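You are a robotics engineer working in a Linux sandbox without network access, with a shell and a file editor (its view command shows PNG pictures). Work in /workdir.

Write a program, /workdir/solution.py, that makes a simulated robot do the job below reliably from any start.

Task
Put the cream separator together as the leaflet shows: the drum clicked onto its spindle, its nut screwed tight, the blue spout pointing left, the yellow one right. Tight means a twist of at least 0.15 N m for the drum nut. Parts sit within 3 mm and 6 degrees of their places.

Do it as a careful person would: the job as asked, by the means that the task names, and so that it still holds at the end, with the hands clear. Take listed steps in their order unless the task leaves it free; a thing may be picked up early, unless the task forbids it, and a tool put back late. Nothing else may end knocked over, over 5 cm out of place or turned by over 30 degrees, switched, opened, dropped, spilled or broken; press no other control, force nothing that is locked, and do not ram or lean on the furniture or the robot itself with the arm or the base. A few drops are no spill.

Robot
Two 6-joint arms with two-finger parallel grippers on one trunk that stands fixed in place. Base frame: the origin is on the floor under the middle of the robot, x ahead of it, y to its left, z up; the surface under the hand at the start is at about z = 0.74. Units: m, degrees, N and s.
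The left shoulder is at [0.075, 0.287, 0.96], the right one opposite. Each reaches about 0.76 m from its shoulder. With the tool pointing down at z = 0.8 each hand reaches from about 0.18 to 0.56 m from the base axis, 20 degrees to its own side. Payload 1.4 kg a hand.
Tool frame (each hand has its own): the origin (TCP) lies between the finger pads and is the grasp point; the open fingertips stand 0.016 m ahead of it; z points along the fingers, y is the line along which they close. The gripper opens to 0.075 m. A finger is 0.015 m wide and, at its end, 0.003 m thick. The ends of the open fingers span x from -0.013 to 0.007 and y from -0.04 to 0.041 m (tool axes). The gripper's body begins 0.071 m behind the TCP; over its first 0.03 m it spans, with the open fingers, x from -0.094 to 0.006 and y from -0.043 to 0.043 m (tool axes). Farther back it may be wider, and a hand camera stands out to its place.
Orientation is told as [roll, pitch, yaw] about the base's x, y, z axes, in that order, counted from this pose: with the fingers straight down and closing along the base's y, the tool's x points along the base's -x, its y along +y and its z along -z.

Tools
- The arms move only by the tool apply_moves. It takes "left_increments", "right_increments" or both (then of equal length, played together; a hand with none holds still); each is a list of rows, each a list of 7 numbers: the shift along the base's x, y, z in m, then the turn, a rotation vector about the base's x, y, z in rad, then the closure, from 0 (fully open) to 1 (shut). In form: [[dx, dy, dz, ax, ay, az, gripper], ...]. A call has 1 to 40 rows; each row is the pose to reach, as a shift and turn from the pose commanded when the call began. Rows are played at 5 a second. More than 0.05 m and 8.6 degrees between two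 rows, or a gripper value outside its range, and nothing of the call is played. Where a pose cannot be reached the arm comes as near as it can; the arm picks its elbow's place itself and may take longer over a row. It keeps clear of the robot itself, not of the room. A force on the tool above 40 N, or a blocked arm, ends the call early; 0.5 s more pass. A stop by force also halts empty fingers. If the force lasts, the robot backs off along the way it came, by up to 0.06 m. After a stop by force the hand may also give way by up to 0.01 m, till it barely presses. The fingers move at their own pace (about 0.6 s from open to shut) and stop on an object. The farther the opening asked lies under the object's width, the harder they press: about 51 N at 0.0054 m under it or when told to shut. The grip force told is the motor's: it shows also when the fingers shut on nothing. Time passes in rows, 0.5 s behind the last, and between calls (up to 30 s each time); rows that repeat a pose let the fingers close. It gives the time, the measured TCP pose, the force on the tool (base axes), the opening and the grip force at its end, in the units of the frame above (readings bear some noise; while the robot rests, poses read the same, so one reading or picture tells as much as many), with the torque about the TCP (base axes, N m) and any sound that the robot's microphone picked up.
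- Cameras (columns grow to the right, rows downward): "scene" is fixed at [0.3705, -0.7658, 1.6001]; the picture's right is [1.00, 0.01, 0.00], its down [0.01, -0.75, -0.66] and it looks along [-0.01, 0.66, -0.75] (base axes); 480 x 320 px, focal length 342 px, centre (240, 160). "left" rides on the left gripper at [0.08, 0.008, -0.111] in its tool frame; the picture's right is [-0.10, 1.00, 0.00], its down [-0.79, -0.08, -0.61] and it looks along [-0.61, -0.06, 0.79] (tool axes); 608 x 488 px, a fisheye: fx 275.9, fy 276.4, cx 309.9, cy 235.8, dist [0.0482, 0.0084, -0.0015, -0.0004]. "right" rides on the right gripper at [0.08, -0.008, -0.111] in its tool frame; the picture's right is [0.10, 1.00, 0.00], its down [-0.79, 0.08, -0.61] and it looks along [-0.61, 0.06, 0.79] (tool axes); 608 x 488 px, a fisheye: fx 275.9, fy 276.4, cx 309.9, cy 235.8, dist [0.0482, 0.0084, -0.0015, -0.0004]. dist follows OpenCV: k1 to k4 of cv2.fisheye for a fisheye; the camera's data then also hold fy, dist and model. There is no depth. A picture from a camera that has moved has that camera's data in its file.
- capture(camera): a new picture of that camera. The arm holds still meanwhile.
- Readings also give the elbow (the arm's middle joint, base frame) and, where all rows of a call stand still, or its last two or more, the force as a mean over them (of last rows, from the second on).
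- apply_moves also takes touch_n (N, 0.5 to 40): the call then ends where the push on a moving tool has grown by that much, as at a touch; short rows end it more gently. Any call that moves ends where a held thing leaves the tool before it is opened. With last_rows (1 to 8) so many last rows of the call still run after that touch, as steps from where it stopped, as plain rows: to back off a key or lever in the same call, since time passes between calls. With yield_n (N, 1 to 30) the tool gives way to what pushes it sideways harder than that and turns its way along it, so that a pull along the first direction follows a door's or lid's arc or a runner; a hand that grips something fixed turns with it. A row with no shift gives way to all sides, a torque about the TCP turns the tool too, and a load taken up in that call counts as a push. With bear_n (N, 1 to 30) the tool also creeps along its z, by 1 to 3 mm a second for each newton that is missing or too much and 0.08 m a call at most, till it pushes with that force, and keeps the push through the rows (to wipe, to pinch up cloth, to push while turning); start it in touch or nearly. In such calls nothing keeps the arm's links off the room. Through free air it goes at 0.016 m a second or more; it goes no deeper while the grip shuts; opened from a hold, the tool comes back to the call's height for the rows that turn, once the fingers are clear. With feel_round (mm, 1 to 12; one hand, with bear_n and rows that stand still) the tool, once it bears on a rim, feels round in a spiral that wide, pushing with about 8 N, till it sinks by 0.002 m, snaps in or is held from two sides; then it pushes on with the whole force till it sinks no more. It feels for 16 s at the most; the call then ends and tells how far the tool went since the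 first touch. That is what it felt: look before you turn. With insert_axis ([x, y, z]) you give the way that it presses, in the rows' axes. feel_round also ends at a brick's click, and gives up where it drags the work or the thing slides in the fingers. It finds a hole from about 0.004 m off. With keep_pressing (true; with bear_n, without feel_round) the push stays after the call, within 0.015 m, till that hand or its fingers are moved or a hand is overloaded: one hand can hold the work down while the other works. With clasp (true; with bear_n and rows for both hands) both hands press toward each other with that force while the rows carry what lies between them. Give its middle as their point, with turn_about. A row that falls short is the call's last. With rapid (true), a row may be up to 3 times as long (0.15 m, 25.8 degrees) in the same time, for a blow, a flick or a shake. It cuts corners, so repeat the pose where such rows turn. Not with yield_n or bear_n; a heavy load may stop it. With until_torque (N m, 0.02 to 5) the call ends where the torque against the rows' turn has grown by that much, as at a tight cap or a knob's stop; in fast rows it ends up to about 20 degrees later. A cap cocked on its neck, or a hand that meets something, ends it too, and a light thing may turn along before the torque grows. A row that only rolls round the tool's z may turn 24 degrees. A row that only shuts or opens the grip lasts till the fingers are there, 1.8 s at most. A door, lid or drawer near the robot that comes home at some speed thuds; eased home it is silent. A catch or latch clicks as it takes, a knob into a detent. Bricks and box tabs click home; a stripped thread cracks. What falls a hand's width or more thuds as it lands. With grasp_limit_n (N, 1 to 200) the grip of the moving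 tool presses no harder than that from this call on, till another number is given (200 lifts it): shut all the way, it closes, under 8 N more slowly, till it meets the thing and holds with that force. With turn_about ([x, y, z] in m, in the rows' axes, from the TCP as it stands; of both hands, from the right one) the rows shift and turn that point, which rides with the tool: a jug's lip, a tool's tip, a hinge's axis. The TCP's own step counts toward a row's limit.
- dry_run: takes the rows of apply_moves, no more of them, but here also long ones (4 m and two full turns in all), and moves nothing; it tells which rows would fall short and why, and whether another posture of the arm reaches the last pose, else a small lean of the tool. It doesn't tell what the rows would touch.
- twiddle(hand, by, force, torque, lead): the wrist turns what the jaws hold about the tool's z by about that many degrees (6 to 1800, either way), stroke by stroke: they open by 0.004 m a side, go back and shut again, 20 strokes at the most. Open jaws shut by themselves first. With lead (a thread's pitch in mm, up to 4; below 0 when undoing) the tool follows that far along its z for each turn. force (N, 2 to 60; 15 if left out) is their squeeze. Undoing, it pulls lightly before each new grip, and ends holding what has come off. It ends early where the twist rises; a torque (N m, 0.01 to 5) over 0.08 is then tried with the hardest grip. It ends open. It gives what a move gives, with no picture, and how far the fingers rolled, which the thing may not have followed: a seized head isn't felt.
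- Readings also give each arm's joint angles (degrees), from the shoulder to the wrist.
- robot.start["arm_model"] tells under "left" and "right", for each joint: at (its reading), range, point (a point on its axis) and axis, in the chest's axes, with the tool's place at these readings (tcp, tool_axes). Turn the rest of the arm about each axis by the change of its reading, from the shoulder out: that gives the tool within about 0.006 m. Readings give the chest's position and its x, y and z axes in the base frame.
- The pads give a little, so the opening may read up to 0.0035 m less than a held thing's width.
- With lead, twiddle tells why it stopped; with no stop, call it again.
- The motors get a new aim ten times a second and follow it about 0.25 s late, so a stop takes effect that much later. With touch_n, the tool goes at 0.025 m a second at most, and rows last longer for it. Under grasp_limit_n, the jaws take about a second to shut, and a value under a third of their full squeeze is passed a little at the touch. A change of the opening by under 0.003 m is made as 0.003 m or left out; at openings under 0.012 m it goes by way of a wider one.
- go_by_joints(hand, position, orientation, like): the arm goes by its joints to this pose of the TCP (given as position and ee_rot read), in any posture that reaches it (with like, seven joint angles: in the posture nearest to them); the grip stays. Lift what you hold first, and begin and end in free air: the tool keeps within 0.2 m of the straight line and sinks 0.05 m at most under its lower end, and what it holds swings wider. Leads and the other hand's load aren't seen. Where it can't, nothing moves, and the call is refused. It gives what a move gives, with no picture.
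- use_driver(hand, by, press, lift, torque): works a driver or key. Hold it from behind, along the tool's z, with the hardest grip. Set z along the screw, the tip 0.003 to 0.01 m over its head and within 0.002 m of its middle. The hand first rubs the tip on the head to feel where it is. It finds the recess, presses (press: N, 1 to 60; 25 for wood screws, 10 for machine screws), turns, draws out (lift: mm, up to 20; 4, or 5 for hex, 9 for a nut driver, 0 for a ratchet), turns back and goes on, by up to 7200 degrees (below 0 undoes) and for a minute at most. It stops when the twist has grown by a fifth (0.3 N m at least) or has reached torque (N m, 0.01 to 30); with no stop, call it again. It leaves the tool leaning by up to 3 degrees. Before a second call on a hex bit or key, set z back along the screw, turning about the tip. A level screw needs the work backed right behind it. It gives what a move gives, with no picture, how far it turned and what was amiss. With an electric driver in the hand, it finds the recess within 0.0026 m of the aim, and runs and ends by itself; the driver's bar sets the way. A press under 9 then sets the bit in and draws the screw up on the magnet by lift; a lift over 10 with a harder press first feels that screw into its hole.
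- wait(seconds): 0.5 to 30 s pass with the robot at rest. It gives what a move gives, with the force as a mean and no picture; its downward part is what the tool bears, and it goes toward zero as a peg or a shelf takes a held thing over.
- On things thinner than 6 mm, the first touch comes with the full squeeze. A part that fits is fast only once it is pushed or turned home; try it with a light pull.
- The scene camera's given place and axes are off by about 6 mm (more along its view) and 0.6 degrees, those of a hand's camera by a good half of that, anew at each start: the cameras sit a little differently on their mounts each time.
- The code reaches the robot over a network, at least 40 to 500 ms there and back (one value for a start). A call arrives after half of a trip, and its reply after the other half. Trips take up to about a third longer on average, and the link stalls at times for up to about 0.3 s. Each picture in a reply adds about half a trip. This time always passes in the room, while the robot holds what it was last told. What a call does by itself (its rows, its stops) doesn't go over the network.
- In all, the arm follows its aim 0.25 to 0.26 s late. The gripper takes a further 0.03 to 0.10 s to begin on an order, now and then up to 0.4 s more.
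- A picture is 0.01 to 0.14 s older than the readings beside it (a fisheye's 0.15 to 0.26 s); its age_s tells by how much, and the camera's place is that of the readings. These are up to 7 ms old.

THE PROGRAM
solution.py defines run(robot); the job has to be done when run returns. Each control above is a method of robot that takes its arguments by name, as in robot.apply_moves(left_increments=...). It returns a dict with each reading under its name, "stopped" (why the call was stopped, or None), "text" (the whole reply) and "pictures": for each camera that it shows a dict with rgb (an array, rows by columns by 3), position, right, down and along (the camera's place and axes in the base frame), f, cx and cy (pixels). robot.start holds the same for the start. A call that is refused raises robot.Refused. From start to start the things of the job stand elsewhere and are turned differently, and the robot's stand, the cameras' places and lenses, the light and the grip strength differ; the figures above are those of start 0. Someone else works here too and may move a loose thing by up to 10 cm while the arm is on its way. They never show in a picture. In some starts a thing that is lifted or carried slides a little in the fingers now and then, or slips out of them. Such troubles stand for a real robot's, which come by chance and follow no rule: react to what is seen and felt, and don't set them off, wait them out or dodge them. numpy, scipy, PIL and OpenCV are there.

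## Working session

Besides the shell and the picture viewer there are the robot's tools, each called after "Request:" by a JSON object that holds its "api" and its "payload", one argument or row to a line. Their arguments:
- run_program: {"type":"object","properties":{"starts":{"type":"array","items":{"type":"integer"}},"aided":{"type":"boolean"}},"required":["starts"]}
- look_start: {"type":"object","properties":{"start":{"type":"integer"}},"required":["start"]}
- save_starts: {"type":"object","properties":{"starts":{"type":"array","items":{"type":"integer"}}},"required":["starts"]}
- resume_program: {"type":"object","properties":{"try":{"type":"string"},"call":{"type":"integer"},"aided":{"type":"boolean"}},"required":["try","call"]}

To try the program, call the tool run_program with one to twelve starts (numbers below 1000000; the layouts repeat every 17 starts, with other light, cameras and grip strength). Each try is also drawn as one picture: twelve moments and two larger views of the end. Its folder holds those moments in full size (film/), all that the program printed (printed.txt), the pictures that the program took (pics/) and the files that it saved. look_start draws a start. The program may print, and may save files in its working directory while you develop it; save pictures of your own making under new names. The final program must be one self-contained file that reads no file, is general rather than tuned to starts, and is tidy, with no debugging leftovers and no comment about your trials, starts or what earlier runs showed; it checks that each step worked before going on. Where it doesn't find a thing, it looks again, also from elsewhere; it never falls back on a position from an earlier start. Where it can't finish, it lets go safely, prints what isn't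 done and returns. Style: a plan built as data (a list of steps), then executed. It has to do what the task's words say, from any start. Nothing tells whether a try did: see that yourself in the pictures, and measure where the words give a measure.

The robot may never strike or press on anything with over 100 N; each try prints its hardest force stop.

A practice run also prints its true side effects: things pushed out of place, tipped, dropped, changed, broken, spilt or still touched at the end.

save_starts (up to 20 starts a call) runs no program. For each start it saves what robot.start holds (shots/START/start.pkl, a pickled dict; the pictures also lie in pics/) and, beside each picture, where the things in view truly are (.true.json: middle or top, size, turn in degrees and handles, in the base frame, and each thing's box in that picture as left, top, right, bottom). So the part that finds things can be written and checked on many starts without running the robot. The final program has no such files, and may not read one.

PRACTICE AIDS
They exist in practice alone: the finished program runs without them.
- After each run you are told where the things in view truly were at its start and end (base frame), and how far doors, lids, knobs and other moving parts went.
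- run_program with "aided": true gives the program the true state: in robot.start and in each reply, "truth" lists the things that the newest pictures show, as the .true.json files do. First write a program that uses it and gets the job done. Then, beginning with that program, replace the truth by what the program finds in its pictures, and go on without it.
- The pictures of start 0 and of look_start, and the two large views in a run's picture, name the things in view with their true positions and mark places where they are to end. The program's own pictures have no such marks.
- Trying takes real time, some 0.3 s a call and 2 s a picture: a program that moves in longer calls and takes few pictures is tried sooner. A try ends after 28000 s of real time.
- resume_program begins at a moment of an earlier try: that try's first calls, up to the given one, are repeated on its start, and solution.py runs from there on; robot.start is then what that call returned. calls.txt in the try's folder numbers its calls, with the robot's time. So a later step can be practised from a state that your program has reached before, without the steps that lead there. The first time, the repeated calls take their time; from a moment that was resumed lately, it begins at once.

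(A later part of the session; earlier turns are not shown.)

```bash
cd /workdir; cat src/e_room.py src/f_finding.py src/g_rig.py
```

```text
# ---------------------------------------------------------------- the room

BOARD = TABLE + 12 * MM
PEG_SEAT = TABLE + 22 * MM
CELL = 8 * MM
GRID = np.stack(np.meshgrid(np.arange(0.12, 0.9, CELL), np.arange(-0.68, 0.8, CELL), indexing="ij"), -1)
PEG, COLLAR, HOLDER, COLUMN, TRUNK = rod(7, 31), rod(16, 12), rod(12, 30), rod(65, 270), rod(50, 600)
ON_PEGS = ("cone disc", "top disc")


def level(height):
    """The grid's points at one height."""
    return np.dstack([GRID, np.full(GRID.shape[:2], height)]).reshape(-1, 3)


def grid_cells(points):
    cells = np.clip((points[..., :2] - GRID[0, 0]) / CELL + 0.5, 0, np.array(GRID.shape[:2]) - 1).astype(int)
    return cells[..., 0], cells[..., 1]


def distance_map(taken):
    return CELL * (cv2.distanceTransform((~taken).astype(np.uint8), cv2.DIST_L2, 5) - 0.5)


def block_gap(beside, above):
    return np.where((beside > 0) & (above > 0), np.hypot(beside, above), np.maximum(beside, above))


def in_sight(belief, picture, points, ignore=None):
    """Which points neither the gripper nor a known thing hides."""
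    seen = picture.shows(points)
    rays, ranges = unit(points - picture.eye), norm(points - picture.eye)
    for thing in belief.known():
        pose = belief.where(thing)
        middle = carry(pose, thing.middle) - picture.eye
        near = seen & (middle @ middle - (rays @ middle) ** 2 < thing.body.reach**2)
        near &= ranges > norm(middle) - thing.body.reach
        if thing is not ignore and near.any():
            seen[near] = ~thing.body.hides(carry(inverse(pose), points[near]), carry(inverse(pose), picture.eye))
    return seen


def in_plain_view(belief, picture, thing):
    """Whether so much of a thing should show, from so near, that it can't be overlooked."""
    pose = belief.where(thing)
    points = carry(pose, thing.body.skin(thing.body.reach / 3))
    return norm(pose[:3, 3] - picture.eye) < 0.45 and in_sight(belief, picture, points, thing).mean() > 0.6


def hue_votes(belief, pictures, points, hue, ignore=None):
    """For each point, how well the pictures that show it agree on this hue."""
    total, count = np.zeros(len(points)), np.full(len(points), 0.5)
    for picture in pictures:
        seen = in_sight(belief, picture, points, ignore)
        total += seen * belief.hue_score(picture, picture.project(points), hue)
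        count += seen
    return total / count


class Room:
    """All that is in the arms' way besides the parts: table, peg board, leaflet and the robot's stand."""

    def __init__(self):
        self.to_edge = self.to_tall = np.ones(GRID.shape[:2])
        self.board = None
        self.fixtures = [(COLUMN, frame([*shoulder(hand)[:2], TABLE])) for hand in SIDE] + [(TRUNK, frame([-0.04, 0, TABLE]))]

    def map_table(self, belief, pictures):
        """The table is the hull of its wood; wide pale patches at its back are things that stand there."""
        def patches(hue, size):
            cells = hue_votes(belief, pictures, level(TABLE), hue).reshape(GRID.shape[:2]) > 0.45
            brush = cv2.getStructuringElement(cv2.MORPH_ELLIPSE, (size, size))
            wide = cv2.morphologyEx(cells.astype(np.uint8), cv2.MORPH_OPEN, brush)
            return cells & (cv2.dilate(wide, np.ones((5, 5))) > 0)

        outlines, _ = cv2.findContours(patches("brown", 3).astype(np.uint8), cv2.RETR_EXTERNAL, cv2.CHAIN_APPROX_SIMPLE)
        table = cv2.fillConvexPoly(np.zeros(GRID.shape[:2], np.uint8), cv2.convexHull(max(outlines, key=cv2.contourArea)), 1)
        self.to_edge = distance_map(table == 0)
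        self.to_tall = distance_map(patches("pale", 11) & (GRID[..., 0] > 0.52))

    def map_board(self, belief):
        """The board lies under the things that stand on its pegs and in its holder."""
        standing = [thing for thing in belief.known() if thing.kind in ON_PEGS + ("tank stopper",)
                    and thing.pose[2, 2] > 0.95 and thing.pose[2, 3] > BOARD - 4 * MM]
        if len(standing) < 4:
            raise Trouble("the peg board was not found")
        middle, size, yaw = cv2.minAreaRect(np.array([thing.pose[:2, 3] for thing in standing], np.float32))
        self.board = frame([*middle, BOARD], turn(yaw * DEG * Z)), np.array(size) / 2 + 44 * MM
        for thing in standing:
            shapes = (PEG, COLLAR) if thing.kind in ON_PEGS else (HOLDER,)
            self.fixtures += [(shape, frame([*thing.pose[:2, 3], BOARD])) for shape in shapes]

    def beside_board(self, points):
        pose, half = self.board
        return (np.abs((points - pose[:3, 3]) @ pose[:3, :2]) - half).max(-1)

    def gap(self, points, bodies):
        """How far each point is from the room and these bodies. What is tall leans back as a leaflet does."""
        height = points[:, 2] - TABLE
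        gap = np.minimum(height, block_gap(*(points - STAND_EDGE).T[::2]))
        gap = np.minimum(gap, block_gap(self.to_tall[grid_cells(points - 0.22 * height[:, None] * X)], height - 0.36))
        if self.board:
            gap = np.minimum(gap, block_gap(self.beside_board(points), points[:, 2] - BOARD))
        across = np.ascontiguousarray(points[:, 1])
        for shape, pose in self.fixtures + bodies:
            middle = carry(pose, shape.height / 2 * Z)
            near = np.flatnonzero(np.abs(across - middle[1]) < shape.reach + AROUND)
            near = near[norm(points[near] - middle) < shape.reach + AROUND]
            gap[near] = np.minimum(gap[near], shape.gap(carry(inverse(pose), points[near])))
        return gap


# ---------------------------------------------------------------- finding things


def likeness(belief, pictures, thing, middles, axes, blur):
    """How much each place and axis looks like the thing, over all pictures that show it."""
    total, weights = np.zeros(len(middles)), np.full(len(middles), 0.6)
    for picture in pictures:
        some = np.flatnonzero(in_sight(belief, picture, middles, thing))
        if not len(some):
            continue
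        toward, axis = picture.eye - middles[some], axes[some]
        view = np.rint(np.arccos(np.clip(np.sum(unit(toward) * axis, axis=1), -1, 1)) / (10 * DEG)).astype(int)
        across = unit(np.cross(axis, toward))
        basis = (np.stack([np.cross(across, axis), across, axis], 1) @ picture.pose[:3, :3]).astype(np.float32)
        origin = ((-toward - thing.middle[2] * axis) @ picture.pose[:3, :3]).astype(np.float32)[:, None]
        points, tangents, inner = (part[view] @ basis for part in thing.body.templates())
        pixels = picture.lens(points + origin)
        along = picture.lens(points + origin + np.float32(MM) * tangents) - pixels
        clear = picture.clear[picture.cells(pixels)]
        edges = np.sum(picture.edge_score(pixels, along[..., ::-1] * [1, -1], blur) * clear, axis=1)
        hue = belief.hue_score(picture, picture.lens(inner + origin), thing.hue).mean(1)
        weight = clear.mean(1) ** 2 * np.minimum(1, (0.35 / norm(toward)) ** 2)
        total[some] += weight * edges / np.maximum(clear.sum(1), 1) * (0.25 + 0.75 * hue)
        weights[some] += weight
    return total / weights


def vacant(belief, thing, middles):
    """Which places no other known thing takes up."""
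    free = np.ones(len(middles), bool)
    for other in belief.known():
        if other is not thing and not other.holder:
            room = 0.8 * (min(thing.body.radius, thing.middle[2] + 10 * MM) + min(other.body.radius, other.body.reach))
            free &= norm((middles - carry(other.pose, other.middle))[:, :2]) > room
    return free


def leaders(middles, merit, apart, count):
    """The best places that lie some way apart."""
    chosen = []
    for i in np.argsort(-merit)[:3000]:
        if len(chosen) < count and (not chosen or norm(middles[chosen] - middles[i]).min() > apart):
            chosen.append(i)
    return chosen


def candidates(belief, pictures, thing, rests, allowed, count):
    """Poses at which the thing may be, best first, with their likeness. Rests are (tilt, origin's z)."""
    middles, axes = [], []
    for tilt, height in rests:
        places, votes = level(height + np.cos(tilt) * thing.middle[2]), np.zeros(allowed.shape)
        votes[allowed] = hue_votes(belief, pictures, places[allowed.ravel()], thing.hue, thing)
        likely = smooth(votes, np.clip(thing.body.radius / 0.016, 0.5, 2)) > 0.1
        places = places[likely.ravel() & allowed.ravel() & vacant(belief, thing, places)]
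        for yaw in np.arange(0, 360, 24 if np.sin(tilt) > 0.1 else 360) * DEG:
            middles.append(places)
            axes.append(np.tile(turn(yaw * Z) @ turn(tilt * Y) @ Z, (len(places), 1)))
    middles, axes = np.vstack(middles), np.vstack(axes)
    if not len(middles):
        return []
    merit = np.concatenate([likeness(belief, pictures, thing, middles[i:i + 5000], axes[i:i + 5000], 4)
                            for i in range(0, len(middles), 5000)])
    best = leaders(middles + 0.03 * axes, merit, 0.02, 2 * count + 6)
    middles, axes = middles[best], axes[best]
    for blur, shift, lean in [(2, 4, 8), (2, 3, 8), (2, 2, 6), (1, 1.5, 4), (1, 1, 3), (1, 0.6, 2)]:
        jitter = RANDOM.normal(size=(2, len(middles), 50, 3)) * (np.arange(50) > 0)[:, None]
        lean *= DEG * np.where(np.abs(axes[:, 2]) > 0.7, 0.008 / thing.body.reach, 1)[:, None, None]
        middles = (middles[:, None] + jitter[0] * shift * MM * [1, 1, 0.4]).reshape(-1, 3)
        axes = unit(axes[:, None] + jitter[1] * lean * [1, 1, 0.3]).reshape(-1, 3)
        merit = likeness(belief, pictures, thing, middles, axes, blur)
        best = merit.reshape(-1, 50).argmax(1) + np.arange(0, len(merit), 50)
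        middles, axes, merit = middles[best], axes[best], merit[best]
    return [(frame(middles[i] - thing.middle[2] * axes[i], turn_onto(Z, axes[i])), merit[i])
            for i in leaders(middles, merit * vacant(belief, thing, middles), 0.02, count)]


def find_yaw(belief, pictures, thing):
    """The thing's pose turned to where its nozzle shows or, for the base, its lugs and their screws."""
    def votes(marks, hue):
        points = carry(thing.pose, (about(2, yaws) @ marks.T).transpose(0, 2, 1)).reshape(-1, 3)
        return hue_votes(belief, pictures, points, hue).reshape(len(yaws), -1).mean(1)

    yaws = np.arange(-180, 180) * DEG
    if thing.kind == "base":
        lugs = np.array([[x, side * r, 5] for side in (1, -1) for r in (78, 92) for x in (-9, 9)]) * MM
        screws = np.array([[0, side * 84, 7] for side in (1, -1)]) * MM
        merit = (votes(lugs, "green") + votes(screws, "grey")) * (np.abs(yaws) < 60 * DEG)
    else:
        shares = np.linspace(0.25, 0.95, 4)[:, None]
        merit = sum(votes(carry(tube.place, shares * tube.height * Z), thing.hue) for tube in (NOZZLE, NOZZLE_TIP))
    merit = sum(np.roll(merit, k) * (5 - abs(k)) for k in range(-4, 5))
    return thing.pose @ frame(rotation=turn(yaws[merit.argmax()] * Z))


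def sweep(belief, pictures, things, least=LEAST_QUALITY):
    """Fits the things in every picture; gives the qualities by picture and thing."""
    qualities = []
    for picture in pictures:
        belief.attend(picture)
        qualities.append([belief.see(picture, thing, least) for thing in things])
    return np.array(qualities, float)


def find_base(belief, pictures):
    """The belief that fits the green base best, of several tries with the pictures in different orders."""
    for picture in pictures:
        belief.attend(picture)
        belief.see_fingers(picture)
    places = level(TABLE + 0.06)
    votes = hue_votes(belief, pictures, places, "green") * (np.abs(places[:, 1]) < 0.4)
    place = places[smooth(votes.reshape(GRID.shape[:2]), 4).argmax()]
    base = belief.one("base")
    base.shapes = [base.body]
    belief.suppose(base, frame([*place[:2], TABLE]), spread(20, 0.1, 0.05, 0.01))
    outside = carry(base.pose, base.body.skin(15 * MM))
    hidden = np.array([1 - picture.shows(outside).mean() + norm(picture.eye - place) for picture in pictures])
    tries = []
    for _ in range(4):
        attempt = deepcopy(belief, {id(shape): shape for shapes in SHAPES.values() for shape in shapes})
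        order = [pictures[i] for i in np.argsort(hidden + RANDOM.normal(0, 0.08, len(hidden)))]
        fit = np.nansum(sweep(attempt, order, [attempt.one("base")], 0.5) ** 2)
        strain = sum(np.sum(((errors - ARM_GUESS) / (ARM_SPREAD + 1e-9)) ** 2) for errors in attempt.errors.values())
        tries.append((fit - 0.02 * strain, attempt))
    merit, belief = max(tries, key=lambda pair: pair[0])
    if merit < 0.12 * len(pictures):
        raise Trouble("the green base was not found")
    base = belief.one("base")
    for picture in pictures:
        belief.attend(picture)
    belief.suppose(base, find_yaw(belief, pictures, base), spread(1, 0.1, 0.05, 2))
    base.shapes = SHAPES["base"]
    return belief


def adopt(belief, pictures, thing, pose, stands_at=None):
    """Takes a candidate pose as the thing's; one that is nearly upright is set square on what it stands on."""
    deviations = spread(3, 2, 4, 4)
    if stands_at is not None and pose[2, 2] > 0.98:
        pose, deviations = frame([*carry(pose, thing.middle)[:2], stands_at]), spread(3, 0.3, 0.2, 3)
    belief.suppose(thing, pose, deviations)
    if thing.kind in SPOUTS:
        belief.suppose(thing, find_yaw(belief, pictures, thing), deviations)


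def locate(belief, pictures, thing, rests, allowed):
    """Looks for a thing on the allowed cells; True if its outline fits the pictures there."""
    thing.pose = thing.holder = None
    for pose, _ in candidates(belief, pictures, thing, rests, allowed, 3):
        floors = [height for tilt, height in rests if tilt == 0 and abs(height - pose[2, 3]) < 4 * MM]
        adopt(belief, pictures, thing, pose, floors[0] if floors and thing.kind != "drum nut" else None)
        if np.sum(sweep(belief, pictures, [thing], np.inf) > LEAST_QUALITY) >= 2:
            return True
    thing.pose = None
    return False


def locate_over(belief, pictures, thing, seat, rise):
    """Looks for a thing at its seat, or hanging on the stack up to rise above it."""
    merits = {}
    for lift in np.arange(0, rise, 3 * MM):
        adopt(belief, pictures, thing, shifted(seat, lift * Z))
        belief.suppose(thing, thing.pose, spread(0.7, 0.7, 1, 3) if lift == 0 else spread(2, 1, 5, 3))
        qualities = sweep(belief, pictures, [thing], np.inf)
        if np.sum(qualities > LEAST_QUALITY) >= 2:
            merits[lift] = np.nansum(qualities)
    thing.pose = None
    if merits:
        lift = max(merits, key=merits.get)
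        adopt(belief, pictures, thing, shifted(seat, lift * Z))
    return bool(merits)


# ---------------------------------------------------------------- moving and looking

FRICTION = np.array([0.28, 0.2, 0.25, 0.42, 0.6, 0.6]) * DEG
SCATTER = np.array([0.1, 0.2, 0.3, 0.25, 0.15, 0.15]) * DEG
STIFFNESS = np.array([80, 80, 80, 10, 10, 10])
FINE_JOINTS = [1, 3, 4]
BRISK, CALM, SLOW = 35 * MM, 12 * MM, 4 * MM


def strides(tools):
    """How far the tool goes between poses, with a radian of turn counted as 0.3 m."""
    cosines = (np.sum(tools[..., 1:, :3, :3] * tools[..., :-1, :3, :3], axis=(-1, -2)) - 1) / 2
    return np.maximum(norm(np.diff(tools[..., :3, 3], axis=-2)), 0.3 * np.arccos(np.clip(cosines, -1, 1)))


def subdivided(hand, postures, most):
    """The postures, with as many between them as keep every stride under most."""
    postures = np.array(postures)
    while (counts := np.ceil(strides(tool_at(hand, postures)) / most + 1e-9).astype(int)).max() > 1:
        postures = np.vstack([postures[0]] + [np.linspace(a, b, n + 1)[1:] for a, b, n in zip(postures, postures[1:], counts)])
    return postures


def paced(hand, postures, pace):
    """One posture for each row along a path, easing in and out."""
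    postures = subdivided(hand, postures, 10 * MM)
    along = np.r_[0, np.cumsum(strides(tool_at(hand, postures)) + 1e-9)]
    marks = [along[-1]]
    while marks[-1] > 0:
        marks.append(marks[-1] - min(pace, 0.8 * MM + 0.6 * (along[-1] - marks[-1]), 5 * MM + 0.4 * marks[-1]))
    return np.stack([np.interp(marks[::-1], along, column) for column in postures.T], 1)


class Servo:
    """Learns how far each joint trails its command: by a drift, by the load, and by friction when it moves."""

    def __init__(self, hand):
        self.hand, self.mass = hand, 0.0
        self.drift, self.scale = np.zeros(6), np.ones(6)
        self.covariance = np.tile(np.diag([0.2 * DEG, 0.2]) ** 2, (6, 1, 1))

    def loads(self, joints):
        """The held weight's torques, and the friction as an angle; it grows with what a joint bears."""
        tool, points, axes = linkage(self.hand, joints)
        held = np.cross(axes, tool[:3, 3] - points)[:, 2] * 9.81 * self.mass
        return held, FRICTION + 0.17 * np.abs(held - weight_torques(tool, points, axes)) / STIFFNESS

    def friction(self, joints):
        return self.scale * self.loads(joints)[1]

    def trail(self, joints, directions=0):
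        held, friction = self.loads(joints)
        return self.drift + held / STIFFNESS + directions * self.scale * friction

    def doubt(self, angle):
        self.covariance[:, 0, 0] += angle**2

    def learn(self, joints, directions, trail):
        surprise = np.clip(trail - self.trail(joints, directions), -3 * SCATTER, 3 * SCATTER)
        for j in np.flatnonzero(directions):
            terms = np.array([1, directions[j] * self.loads(joints)[1][j]])
            shared = self.covariance[j] @ terms
            gain = shared / (terms @ shared + SCATTER[j] ** 2)
            self.drift[j] += gain[0] * surprise[j]
            self.scale[j] = np.clip(self.scale[j] + gain[1] * surprise[j], 0.3, 2.5)
            self.covariance[j] += np.diag([0.03 * DEG, 0.02]) ** 2 - np.outer(gain, shared)


class Rig:
    """The robot: moves that make up for the joints' friction, and pictures that go into the belief."""

    sounds = ""

    def __init__(self, robot, kinds):
        self.robot, self.belief = robot, Belief(kinds)
        self.servos = {hand: Servo(hand) for hand in SIDE}
        self.closure = {hand: 0.0 for hand in SIDE}
        self.commands = {hand: self.read_joints(robot.start, hand) for hand in SIDE}
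        self.take(robot.start)

    @staticmethod
    def read_joints(reply, hand):
        rotation = Rotation.from_euler("xyz", reply[hand + "_ee_rot"], degrees=True).as_matrix()
        return joints_for(hand, frame(reply[hand + "_position"], rotation @ DOWN))

    def take(self, reply):
        self.reply = reply
        self.sounds += "".join(line for line in reply["text"].splitlines() if line.startswith("heard"))
        joints = {hand: self.read_joints(reply, hand) for hand in SIDE}
        self.belief.follow({hand: Reading(joints[hand], self.commands[hand] - joints[hand], reply[hand + "_width"])
                            for hand in SIDE})

    def joints(self, hand):
        return self.belief.readings[hand].joints

    def width(self, hand):
        return self.belief.readings[hand].width

    def anchor(self, hand):
        """Gives the arm a command that is known exactly, where it stands."""
        tool = tool_at(hand, self.joints(hand))
        angles = Rotation.from_matrix(tool[:3, :3] @ DOWN).as_euler("xyz", degrees=True)
        reply = self.robot.go_by_joints(hand=hand, position=tool[:3, 3].tolist(), orientation=angles.tolist())
        self.commands[hand] = self.joints(hand)
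        self.take(reply)

    def rows(self, hand, commands):
        """Joint commands as rows, with turns that run on past half a circle."""
        start, rows = tool_at(hand, self.commands[hand]), [np.zeros(7)]
        for tool in tool_at(hand, commands):
            row = np.r_[difference(tool, start), self.closure[hand]]
            if norm(row[3:6] - rows[-1][3:6]) > np.pi:
                row[3:6] -= 2 * np.pi * unit(row[3:6])
            rows.append(row)
        return np.array(rows[1:])

    def play(self, hand, commands, **options):
        """Sends joint commands, in as few calls as their number and their turns allow."""
        commands = subdivided(hand, np.vstack([self.commands[hand], commands]), 42 * MM)[1:]
        while len(commands):
            rows = self.rows(hand, commands[:40])
            count = 1 + np.cumprod(norm(np.diff(rows[:, 3:6], axis=0)) < 8.5 * DEG).sum()
            reply = self.robot.apply_moves(**{hand + "_increments": rows[:count].tolist()}, **options)
            self.commands[hand], commands = commands[count - 1], commands[count:]
            self.take(reply)
            if reply["stopped"] or "out of reach" in reply["text"]:
                self.anchor(hand)
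                raise Trouble(f"the {hand} arm was stopped: {reply['stopped'] or 'out of reach'}")

    def move(self, hand, postures, pace, free=True):
        """Takes the joints' readings through these postures, then eases the command so that they rest."""
        servo = self.servos[hand]
        path = paced(hand, np.vstack([self.joints(hand), postures]), pace)
        steps = np.diff(path, axis=0)
        directions = np.sign(steps) * (np.abs(steps).sum(0) > 0.05 * DEG)
        commands = np.array([joints + servo.trail(joints, way) for joints, way in zip(path[1:], directions)])
        start = self.joints(hand)
        self.play(hand, np.vstack([commands, commands[-1], path[-1] + servo.trail(path[-1])]))
        servo.doubt(0.008 * min(norm(path[-1] - start), 0.6))
        if free:
            steady = np.cumprod(directions[::-1] == directions[-1], axis=0)[::-1]
            beyond = (self.joints(hand) - path[-1]) * directions[-1]
            telling = (beyond < -2 * SCATTER) | (np.abs(np.sum(steps * steady, axis=0)) > 2 * SCATTER)
            servo.learn(path[-1], directions[-1] * telling, commands[-1] - self.joints(hand))

    def postures_to(self, hand, tool):
        """The postures along a straight line from where the tool is."""
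        start = self.belief.tool(hand)
        count = int(strides(np.array([start, tool]))[0] / (15 * MM)) + 1
        postures = np.array([self.belief.joints_to(hand, blend(start, tool, (i + 1) / count)) for i in range(count)])
        if joint_room(postures).min() < 0:
            raise Trouble(f"the {hand} arm can't reach")
        return postures

    def glide(self, hand, tool, pace=CALM, free=True):
        self.move(hand, self.postures_to(hand, tool), pace, free)

    def nudge(self, hand, point, shift, free=True):
        """Shifts a point that rides with the tool by shoulder and wrist alone: few joints, little error."""
        change = np.zeros(6)
        change[FINE_JOINTS] = np.linalg.solve(point_slopes(hand, self.joints(hand), point)[:, FINE_JOINTS], shift)
        if np.abs(change).max() > 4 * DEG or joint_room(self.joints(hand) + change) < 0:
            self.glide(hand, shifted(self.belief.tool(hand), shift), SLOW, free)
        else:
            self.move(hand, [self.joints(hand) + change], SLOW, free)

    def sinking(self, hand, point, depth):
        """The shoulder's turn that lowers a point riding with the tool, and the point's shift with it."""
        slope = point_slopes(hand, self.joints(hand), point)[:, 1]
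        return np.eye(6)[1] * depth / -slope[2], slope * depth / -slope[2]

    def swing(self, hand, point, shift):
        """The wrist's turn that shifts a point riding with the tool sideways."""
        slopes = point_slopes(hand, self.joints(hand), point)
        return np.r_[0, 0, 0, np.linalg.solve(slopes[:2, 3:5], shift[:2]), 0]

    def rub(self, hand, point, shift, reach, depth=5 * MM):
        """Bears lightly on a rim, and sweeps a point to and fro round a place so that it drops into a hole there."""
        joints = self.joints(hand)
        slopes, friction = point_slopes(hand, joints, point), self.servos[hand].friction(joints)
        levers, force = norm(slopes[:2].T), depth * STIFFNESS[1] / slopes[2, 1] ** 2
        middle = joints + self.servos[hand].trail(joints) + self.swing(hand, point, shift) - force * slopes[2] / STIFFNESS
        slow = np.interp(np.arange(37), [0, 3, 14, 34, 36], [0, 0, 1, -1, -1])
        commands = np.tile(middle, (37, 1))
        commands[:, 1] += friction[1]
        commands[:, 3] += slow * reach / levers[3] + np.sign(np.diff(slow, prepend=0)) * friction[3]
        commands[:, 4] += np.resize([0, 1, 0, -1], 37) * (reach / levers[4] + friction[4] + 0.5 * force * levers[4] / STIFFNESS[4])
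        self.play(hand, np.vstack([commands, middle]))

    def press(self, hand, tool, force):
        """Pushes down from about this pose, by winding up the soft joints, and eases off again."""
        joints = self.belief.joints_to(hand, tool)
        wind = point_slopes(hand, joints, tool_at(hand, joints)[:3, 3]).T @ (-force * Z) / STIFFNESS
        rising = np.linspace(0, 1, int(force / 3.5) + 2)
        self.play(hand, joints + self.servos[hand].trail(joints) + np.r_[rising, 1, rising[::-1]][:, None] * wind)

    def wind(self, hand, tools):
        """Takes a tool that grips something through these poses; gives the twist about z that holds it back."""
        path = np.array([self.belief.joints_to(hand, tool) for tool in tools])
        commands = [joints + self.servos[hand].trail(joints, way) for joints, way in zip(path[1:], np.sign(np.diff(path, axis=0)))]
        self.play(hand, np.array(commands + commands[-1:]))
        upright = linkage(hand, path[-1])[2][:, 2]
        return upright @ (self.joints(hand) - path[-1]) / np.sum(upright**2 / STIFFNESS)

    def reaches(self, hand, postures):
        """Whether the robot itself finds this path in reach and clear of its own body."""
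        postures = subdivided(hand, np.vstack([self.joints(hand), postures]), 60 * MM)[1:]
        some = np.unique(np.linspace(0, len(postures) - 1, 40).astype(int))
        return "fall short" not in self.robot.dry_run(**{hand + "_increments": self.rows(hand, postures[some]).tolist()})["text"]

    def set_opening(self, hand, opening, force=200):
        self.closure[hand] = float(np.clip(1 - opening / OPEN, 0, 1))
        self.play(hand, np.tile(self.commands[hand], (3, 1)), grasp_limit_n=force)

    def picture(self, hand):
        return Picture(self.robot.capture(camera=hand)["pictures"][hand], hand, self.belief.readings)
```

```bash
cd /workdir; cat src/h_planning.py
```

```text
# ---------------------------------------------------------------- planning


@dataclass(frozen=True)
class Grip:
    """A way to pinch a part, in mm: across its axis (radius 0) or by its wall, at one of these heights."""

    radius: float
    heights: tuple
    width: float
    cost: float = 0.0


GRIPS = {
    "drum bottom": [Grip(0, (48, 57, 66), 13.2), Grip(0, (2.5, 0.5), 56, 0.5)],
    "cone disc": [Grip(0, (1, 2.5, 4), 56)],
    "top disc": [Grip(0, (1, 2.5, 4), 56)],
    "drum hood": [Grip(0, (18, 24), 66)],
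    "drum nut": [Grip(0, (9, 11, 13), 30)],
    "skim spout": [Grip(53.4, (34, 38), 3.2)],
    "cream spout": [Grip(53.4, (32, 38), 3.2)],
    "float chamber": [Grip(53.5, (20, 24), 3)],
    "milk float": [Grip(0, (11, 13, 15, 17), 56)],
    "milk tank": [Grip(83.4, (80, 85), 3.5)],
    "tank stopper": [Grip(0, (108, 112), 21.2)],
}
NOZZLE_GRIP = Grip(0, (), 17)
PAD = np.array([-1, 0, 8]) * MM
TAKING_PLAY, LEAVING_PLAY = 18 * MM, 10 * MM
NEAR, LIFT = 14 * MM, 40 * MM
SAFE_HEIGHT = TABLE + 110 * MM
SPINS = np.array([frame(rotation=rotation) for rotation in about(2, np.arange(24) * 15 * DEG)])
GRIPPER_BODY = np.array([[x, y, z] for z in (-71, -101) for x in (6.4, -94) for y in (-46, 46)]) * MM
GRIPPER_BALLS = np.array([[-44, 0, -125, 46], [-44, 0, -165, 52], [56, 0, -125, 18], [25, 0, -125, 18],
                          [89, 0, -123, 30]]) * MM
WHOLE_HAND = np.array([0, 0, -40, 70]) * MM


@lru_cache(None)
def gripper_balls(opening):
    """Balls that cover the gripper with some margin, as rows of centre and radius in the tool frame."""
    blocks = [(finger, margin) for wedge, counts, margin in zip(FINGER_WEDGES, ((6, 4, 2), (5, 5, 2), (2, 6, 2)), (0, 1, 2))
              for finger in both_fingers(solid(wedge, counts), opening)] + [(solid(GRIPPER_BODY, (2, 7, 6)), 2)]
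    return np.vstack([np.c_[points, np.full(len(points), margin * MM)] for points, margin in blocks] + [GRIPPER_BALLS])


def arm_balls(hand, postures, riding):
    """Centres and radii of the balls of an arm, with those that ride on its tool, for an array of postures."""
    tools, points, _ = linkage(hand, postures)
    forearm = [points[:, 3] + share * (points[:, 2] - points[:, 3]) for share in (0, 0.25, 0.5, 0.75, 1)]
    centres = riding[:, :3] @ tools[:, :3, :3].transpose(0, 2, 1) + tools[:, None, :3, 3]
    return np.hstack([centres, np.stack(forearm, 1)]), np.r_[riding[:, 3], [50 * MM] * 5]


@lru_cache(None)
def grasps(kind, grip):
    """Tool poses in the part's frame that fit this grip, at every tilt about the closing line, and their costs."""
    body, poses, costs = SHAPES[kind][0], [], []
    finger = np.vstack([solid(wedge, (12, 8, 2)) for wedge in FINGER_WEDGES[:2]])
    for rank, height in enumerate(grip.heights):
        for tilt in np.arange(-170, 181, 10) * DEG:
            for yaw in (0, np.pi) if grip.radius else (0,):
                rotation = pointing(yaw, tilt)
                pose = frame(np.array([0, grip.radius, height]) * MM - rotation @ PAD, rotation)
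                if grip.radius:
                    inside = carry(pose, finger)
                    inside = inside[inside[:, 2] < body.height, 0]
                    pose = shifted(pose, -(inside.min() + inside.max()) / 2 * X)
                balls = gripper_balls(grip.width * MM + (LEAVING_PLAY if grip.radius else 3 * MM))
                if (body.gap(carry(pose, balls[:, :3])) - balls[:, 3]).min() > 0:
                    poses.append(pose)
                    costs.append(grip.cost + 0.12 * rank + 1.5 * np.tanh(((tilt - 12 * DEG) / (55 * DEG)) ** 2))
    return np.array(poses), np.array(costs)


def squared(pose):
    """The pose spun about its own axis so that its y is level; upright poses stay as they are."""
    axis = pose[:3, 2]
    if abs(axis[2]) > 0.995:
        return pose
    level_y = unit(np.cross(Z, axis))
    return frame(pose[:3, 3], np.stack([np.cross(level_y, axis), level_y, axis], 1))


@dataclass
class Grasp:
    """Which hand takes a thing, with the tool's pose in the thing's frame, and where it is to go from there."""

    cost: float
    hand: str
    grip: Grip
    pose: np.ndarray
    stage: np.ndarray = None


class Planner:
    """Grasps and paths. Postures here are true joint angles, not readings."""

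    def __init__(self, belief, room, shunned):
        self.belief, self.room, self.shunned = belief, room, shunned

    def posture(self, hand):
        return joints_for(hand, self.belief.tool(hand))

    def room_left(self, hand, postures):
        return joint_room(postures - self.belief.joint_errors(hand))

    def riding(self, hand):
        """The balls of the gripper as it is now, and of what it holds."""
        balls, thing = [gripper_balls(round(self.belief.readings[hand].width, 3))], self.belief.held(hand)
        for shape, pose in thing.bodies(thing.pose) if thing else ():
            points = carry(pose, shape.skin(max(8 * MM, shape.reach / 5)))
            balls.append(np.c_[points, np.zeros(len(points))])
        return np.vstack(balls)

    def clearance(self, hand, postures, riding, bodies):
        """How far the arm is from the room and these bodies, and from where the robot takes its stand to be."""
        centres, radii = arm_balls(hand, postures, riding)
        gaps = self.room.gap(centres.reshape(-1, 3), bodies).reshape(centres.shape[:2]) - radii
        centres, radii = arm_balls(hand, postures - self.belief.joint_errors(hand), gripper_balls(OPEN)[::-3])
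        return np.minimum(gaps.min(1), (block_gap(centres[..., 0] - 0.158, centres[..., 2] - 0.87) - radii).min(1))

    def stance_costs(self, hand, tools, opening, bodies, rise):
        """What it costs to come straight down by rise to each tool pose: infinite if it can't be done."""
        shape, tools = tools.shape[:-2], tools.reshape(-1, 4, 4)
        low, high = joints_for(hand, tools), joints_for(hand, frame(rise * Z) @ tools)
        room = np.minimum(self.room_left(hand, low), self.room_left(hand, high))
        some = np.flatnonzero((room > 4 * DEG) & (tools[:, 2, 2] < 0.3) & (np.abs(high - low).max(1) < 50 * DEG))
        clear = np.full(len(tools), np.inf)
        for share in (0, 0.3, 0.65, 1):
            postures = joints_for(hand, frame(share * rise * Z) @ tools[some])
            found = self.clearance(hand, postures, gripper_balls(round(opening, 3)), bodies)
            clear[some] = np.minimum(clear[some], found)
            some, found = some[found > 0.5 * MM], found[found > 0.5 * MM]
        costs = np.full(len(tools), np.inf)
        costs[some] = (np.maximum(1 - clear[some] / (4 * MM), 0) ** 2 + np.maximum(1 - found / (14 * MM), 0) ** 2
                       + 2 * np.maximum(1 - room[some] / (20 * DEG), 0) ** 2
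                       + 0.4 * ((low[some, 4] - np.pi / 2) / (45 * DEG)) ** 2 + 0.15 * (low[some, 5] / (90 * DEG)) ** 2
                       + np.maximum(1 - (low[some, 2] - 25 * DEG) / (50 * DEG), 0) ** 2
                       + np.maximum(low[some, 0] / (15 * DEG) - 3.5, 0) ** 2)
        eyes = (frame(LIFT * Z) @ tools @ MOUNT[hand])[:, :3, 3]
        costs += behind_stand(eyes, tools[:, :3, 3] - 15 * MM * Z)
        for tool in self.shunned[hand]:
            costs += 1.5 * np.maximum(1 - strides(np.stack(np.broadcast_arrays(tools, tool), 1))[:, 0] / 0.12, 0)
        return costs.reshape(shape)

    def options(self, thing, pose, play, rise, useful=None):
        """For each hand and grip, the costs by spin and grasp of holding the thing at this pose."""
        bodies, table = self.belief.bodies(but=thing) + thing.bodies(pose), {}
        for hand in SIDE:
            for grip in GRIPS[thing.kind]:
                local, _ = grasps(thing.kind, grip)
                some = np.isfinite(useful[hand, grip]).any(0) if useful else np.ones(len(local), bool)
                table[hand, grip] = np.full((len(SPINS), len(local)), np.inf)
                table[hand, grip][:, some] = self.stance_costs(hand, pose @ SPINS[:, None] @ local[some],
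                                                               min(grip.width * MM + play, OPEN), bodies, rise)
        return table

    @staticmethod
    def match(thing, taking, leaving):
        """The best grasp that serves at both ends; a part without a nozzle may arrive at any spin."""
        best = None
        for (hand, grip), costs in taking.items():
            local, own = grasps(thing.kind, grip)
            costs = costs + own + (leaving[hand, grip] if thing.kind in SPOUTS else leaving[hand, grip].min(0))
            spin, which = np.unravel_index(costs.argmin(), costs.shape)
            if costs[spin, which] < (best.cost if best else np.inf):
                best = Grasp(costs[spin, which], hand, grip, SPINS[spin] @ local[which])
        return best

    def stages(self, thing):
        """Poses on free parts of the table at which the thing could be put down to be gripped anew."""
        places = level(TABLE + 13 * MM)
        free = self.room.gap(places + 40 * MM * Z, self.belief.bodies(but=thing)) > 40 * MM
        free &= (self.room.to_edge.ravel() > thing.body.reach + 20 * MM) & (self.room.beside_board(places) > thing.body.reach + 5 * MM)
        for other in self.belief.known():
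            if other is not thing and not other.holder:
                free &= norm((places - carry(other.pose, other.middle))[:, :2]) > other.body.reach + thing.body.reach + 10 * MM
        places = places[free & (places[:, 0] > 0.24)]
        awkward = np.minimum(*(np.abs(norm((places - shoulder(hand))[:, :2]) - 0.38) for hand in SIDE))
        awkward += 0.25 * norm(places - self.belief.where(thing)[:3, 3])
        rests = [rest for rest in thing.body.rests() if rest[0] == 0 or thing.kind in ("drum bottom", "tank stopper") and rest[0] > 80 * DEG]
        for i in leaders(places, -awkward, 0.07, 8):
            for tilt, height in rests[thing.kind == "tank stopper":]:
                for yaw in RANDOM.permutation(8) * 45 * DEG if tilt or thing.kind in SPOUTS else (0,):
                    rotation = turn(yaw * Z) @ turn(tilt * Y)
                    pose = frame([*(places[i] - rotation @ thing.middle)[:2], TABLE + height], rotation)
                    skin = np.vstack([carry(place, shape.skin(10 * MM)) for shape, place in thing.bodies(pose)])
                    skin[:, 2] = np.maximum(skin[:, 2], TABLE + 9 * MM)
                    if self.room.gap(skin, self.belief.bodies(but=thing)).min() > 8 * MM:
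                        yield pose

    def steepest(self, thing):
        """The grasp that best lets a hand push an upright thing down."""
        table = self.options(thing, thing.pose, TAKING_PLAY, LIFT)
        return self.match(thing, {(hand, grip): costs + 8 * (1 + grasps(thing.kind, grip)[0][:, 2, 2])
                                  for (hand, grip), costs in table.items()}, table)

    def fork(self, thing):
        """The grasp that best puts the fingers on either side of a spout's nozzle."""
        pad = carry(NOZZLE.place, 0.9 * NOZZLE.height * Z)
        rotations = [turn(roll * DEG * X) @ pointing(yaw * DEG, pitch * DEG)
                     for roll in (0, -25, 25) for yaw in (0, 180) for pitch in range(-60, 61, 15)]
        poses = np.array([frame(pad - rotation @ PAD, rotation) for rotation in rotations])
        opening, bodies = NOZZLE_GRIP.width * MM + TAKING_PLAY, self.belief.bodies(but=None)
        costs = {hand: self.stance_costs(hand, thing.pose @ poses, opening, bodies, LIFT) + np.abs(poses[:, 2, 1])
                 for hand in SIDE}
        hand = min(SIDE, key=lambda hand: costs[hand].min())
        if np.isfinite(costs[hand].min()):
            return Grasp(costs[hand].min(), hand, NOZZLE_GRIP, poses[costs[hand].argmin()])

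    def transfer(self, thing, goal, rise, penalty=2.0):
        """The best grasp to bring a thing to its goal, directly or by way of a stage on the table."""
        start = thing.pose if thing.kind in SPOUTS else squared(thing.pose)
        taking = self.options(thing, start, TAKING_PLAY, LIFT)
        if not any(np.isfinite(costs).any() for costs in taking.values()):
            taking = self.options(thing, start, LEAVING_PLAY, LIFT)
        leaving = self.options(thing, goal, LEAVING_PLAY, rise)
        best, found = self.match(thing, taking, leaving), 0
        for stage in self.stages(thing) if not best or best.cost > 2 + penalty else ():
            first = self.match(thing, taking, self.options(thing, stage, LEAVING_PLAY, LIFT, taking))
            second = first and self.match(thing, self.options(thing, stage, TAKING_PLAY, LIFT, leaving), leaving)
            if second:
                first.cost, first.stage, found = max(first.cost, second.cost) + penalty, stage, found + 1
                best = first if not best or first.cost < best.cost else best
            if found >= 8:
                break
        if best:
            best.pose = inverse(thing.pose) @ start @ best.pose
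        return best

    def best_spin(self, thing, goal, rise, opening):
        """The goal, spun about its axis to where the hand that holds the thing gets there best."""
        goals = goal @ (SPINS[:1] if thing.kind in SPOUTS else SPINS)
        bodies = self.belief.bodies(but=thing)
        costs = self.stance_costs(thing.holder, goals @ inverse(thing.pose), opening, bodies, rise)
        return goals[costs.argmin()] if np.isfinite(costs.min()) else None

    def cramped(self, hand):
        """Whether the hand is close to anything."""
        return self.clearance(hand, self.posture(hand)[None], self.riding(hand), self.belief.bodies(but=None))[0] < 10 * MM

    def longest_arc(self, hand, tool, centre):
        """The widest span of turns about the upright through centre that the tool can make, as its two ends."""
        angles = np.arange(-24, 25) * 5 * DEG
        postures = joints_for(hand, np.array([nudged(tool, np.r_[np.zeros(5), angle], centre) for angle in angles]))
        good = (self.room_left(hand, postures) > 8 * DEG) & (postures[:, 2] > 55 * DEG) & (np.abs(postures[:, 5]) < 95 * DEG)
        good &= self.clearance(hand, postures, GRIPPER_BALLS, self.belief.bodies(but=None)) > 10 * MM
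        back, forth = (np.cumprod(side).sum() for side in (good[24::-1], good[24:]))
        return -5 * DEG * max(back - 1, 0), 5 * DEG * max(forth - 1, 0)

    def hover(self, hand, tool, height):
        """A pose so high over another, moved aside if something is close to the hand or its load on the way."""
        riding, bodies = self.riding(hand), self.belief.bodies(but=self.belief.held(hand))
        asides = np.vstack([np.zeros(3)] + [about(2, np.arange(8) * 45 * DEG) @ X * reach * MM for reach in (20, 45, 75)])
        costs = 4 * norm(asides)
        for share in (0.25, 0.5, 0.75, 1):
            postures = joints_for(hand, np.array([shifted(tool, NEAR * Z + share * (aside + (height - NEAR) * Z)) for aside in asides]))
            costs += np.maximum(1 - self.clearance(hand, postures, riding, bodies) / (share * 20 * MM), 0) ** 2
            costs += np.maximum(1 - self.room_left(hand, postures) / (5 * DEG), 0) * 5
        return shifted(tool, asides[costs.argmin()] + height * Z)

    def judge(self, hand, paths, riding):
        """Lengths of paths, costs for going close or low, and how much clearer they are than they must be."""
        centres, radii = arm_balls(hand, paths.reshape(-1, 6), riding)
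        bodies = self.belief.bodies(but=self.belief.held(hand))
        clear = self.clearance(hand, paths.reshape(-1, 6), riding, bodies).reshape(paths.shape[:2])
        others, other_radii = arm_balls(OTHER[hand], self.posture(OTHER[hand])[None], np.vstack([GRIPPER_BALLS, WHOLE_HAND]))
        apart = norm(centres[:, ::6, None] - others) - radii[::6, None] - other_radii
        clear = np.minimum(clear, apart.min((1, 2)).reshape(clear.shape))
        low, tools = (centres[..., 2] - radii).min(1).reshape(clear.shape), tool_at(hand, paths)
        steps = strides(tools)
        along = np.c_[np.zeros(len(paths)), steps.cumsum(1)]

        def funnel(values, most, slope, from_start, to_end):
            return np.minimum(most, np.minimum(values[:, :1] + slope * from_start, values[:, -1:] + slope * to_end))

        ends = along, along[:, -1:] - along
        floor = funnel(low, SAFE_HEIGHT, 2, *(norm((tools - tools[:, [i]])[..., :2, 3]) for i in (0, -1)))
        room = self.room_left(hand, paths)
        cramped = np.maximum(funnel(room, 6 * DEG, 1, *ends) - room, 0)
        pain = ((np.maximum(funnel(clear, 25 * MM, 0.4, *ends) - clear, 0) / (3.5 * MM)) ** 2
                + (np.maximum(floor - low, 0) / (14 * MM)) ** 2 + (cramped / (0.5 * DEG)) ** 2)
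        spare = np.minimum(clear - funnel(clear - 2 * MM, 9 * MM, 0.08, *ends), 0.1 * (3 * DEG - cramped))
        return along[:, -1], np.sum((pain[:, 1:] + pain[:, :-1]) / 2 * steps, axis=1), spare.min(1)

    def paths(self, hand, tool):
        """Clear paths to a tool pose, as their postures after the start: three ways between are shifted till one is good."""
        start, riding = self.belief.tool(hand), self.riding(hand)
        ends = joints_for(hand, np.array([start, tool]))
        rough = np.vstack([riding[::4], GRIPPER_BALLS])
        shares = np.clip(np.arange(33)[:, None] / 8 - np.arange(4), 0, 1)

        def corners(twists):
            first, last = (joints_for(hand, np.array([nudged(pose, twist, pose[:3, 3]) for twist in twists[:, i]]))
                           for pose, i in ((start, 0), (tool, 2)))
            middle = [nudged(pose, twist, pose[:3, 3]) for pose, twist in zip(tool_at(hand, (first + last) / 2), twists[:, 1])]
            return np.stack(np.broadcast_arrays(ends[0], first, joints_for(hand, np.array(middle)), last, ends[1]), 1)

        twists = np.zeros((32, 3, 6))
        twists[..., 2] = [(a, b, c) for a in (0, 0.03, 0.07, 0.12) for b in (0, 0.05) for c in (0, 0.03, 0.07, 0.12)]
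        for attempt in range(120):
            vias = corners(twists)
            lengths, pains, spares = self.judge(hand, ends[0] + shares @ np.diff(vias, axis=1), rough)
            order = np.argsort(lengths + pains + (spares < 0))
            if spares[order[0]] > 0 and pains[order[0]] < 0.03 * 1.25**attempt:
                path = subdivided(hand, vias[order[0]], 12 * MM)
                if self.judge(hand, path[None], riding)[2][0] > 0:
                    yield path[1:]
                    order = order[::-1]
            sizes = RANDOM.choice([0, 0, 0.3, 1, 2.5], (24, 3, 1)) * ([20 * MM] * 3 + [5 * DEG] * 3)
            twists = np.vstack([twists[order[:3]], np.repeat(twists[order[:3]], 8, 0) + sizes * RANDOM.normal(size=(24, 3, 6))])
```

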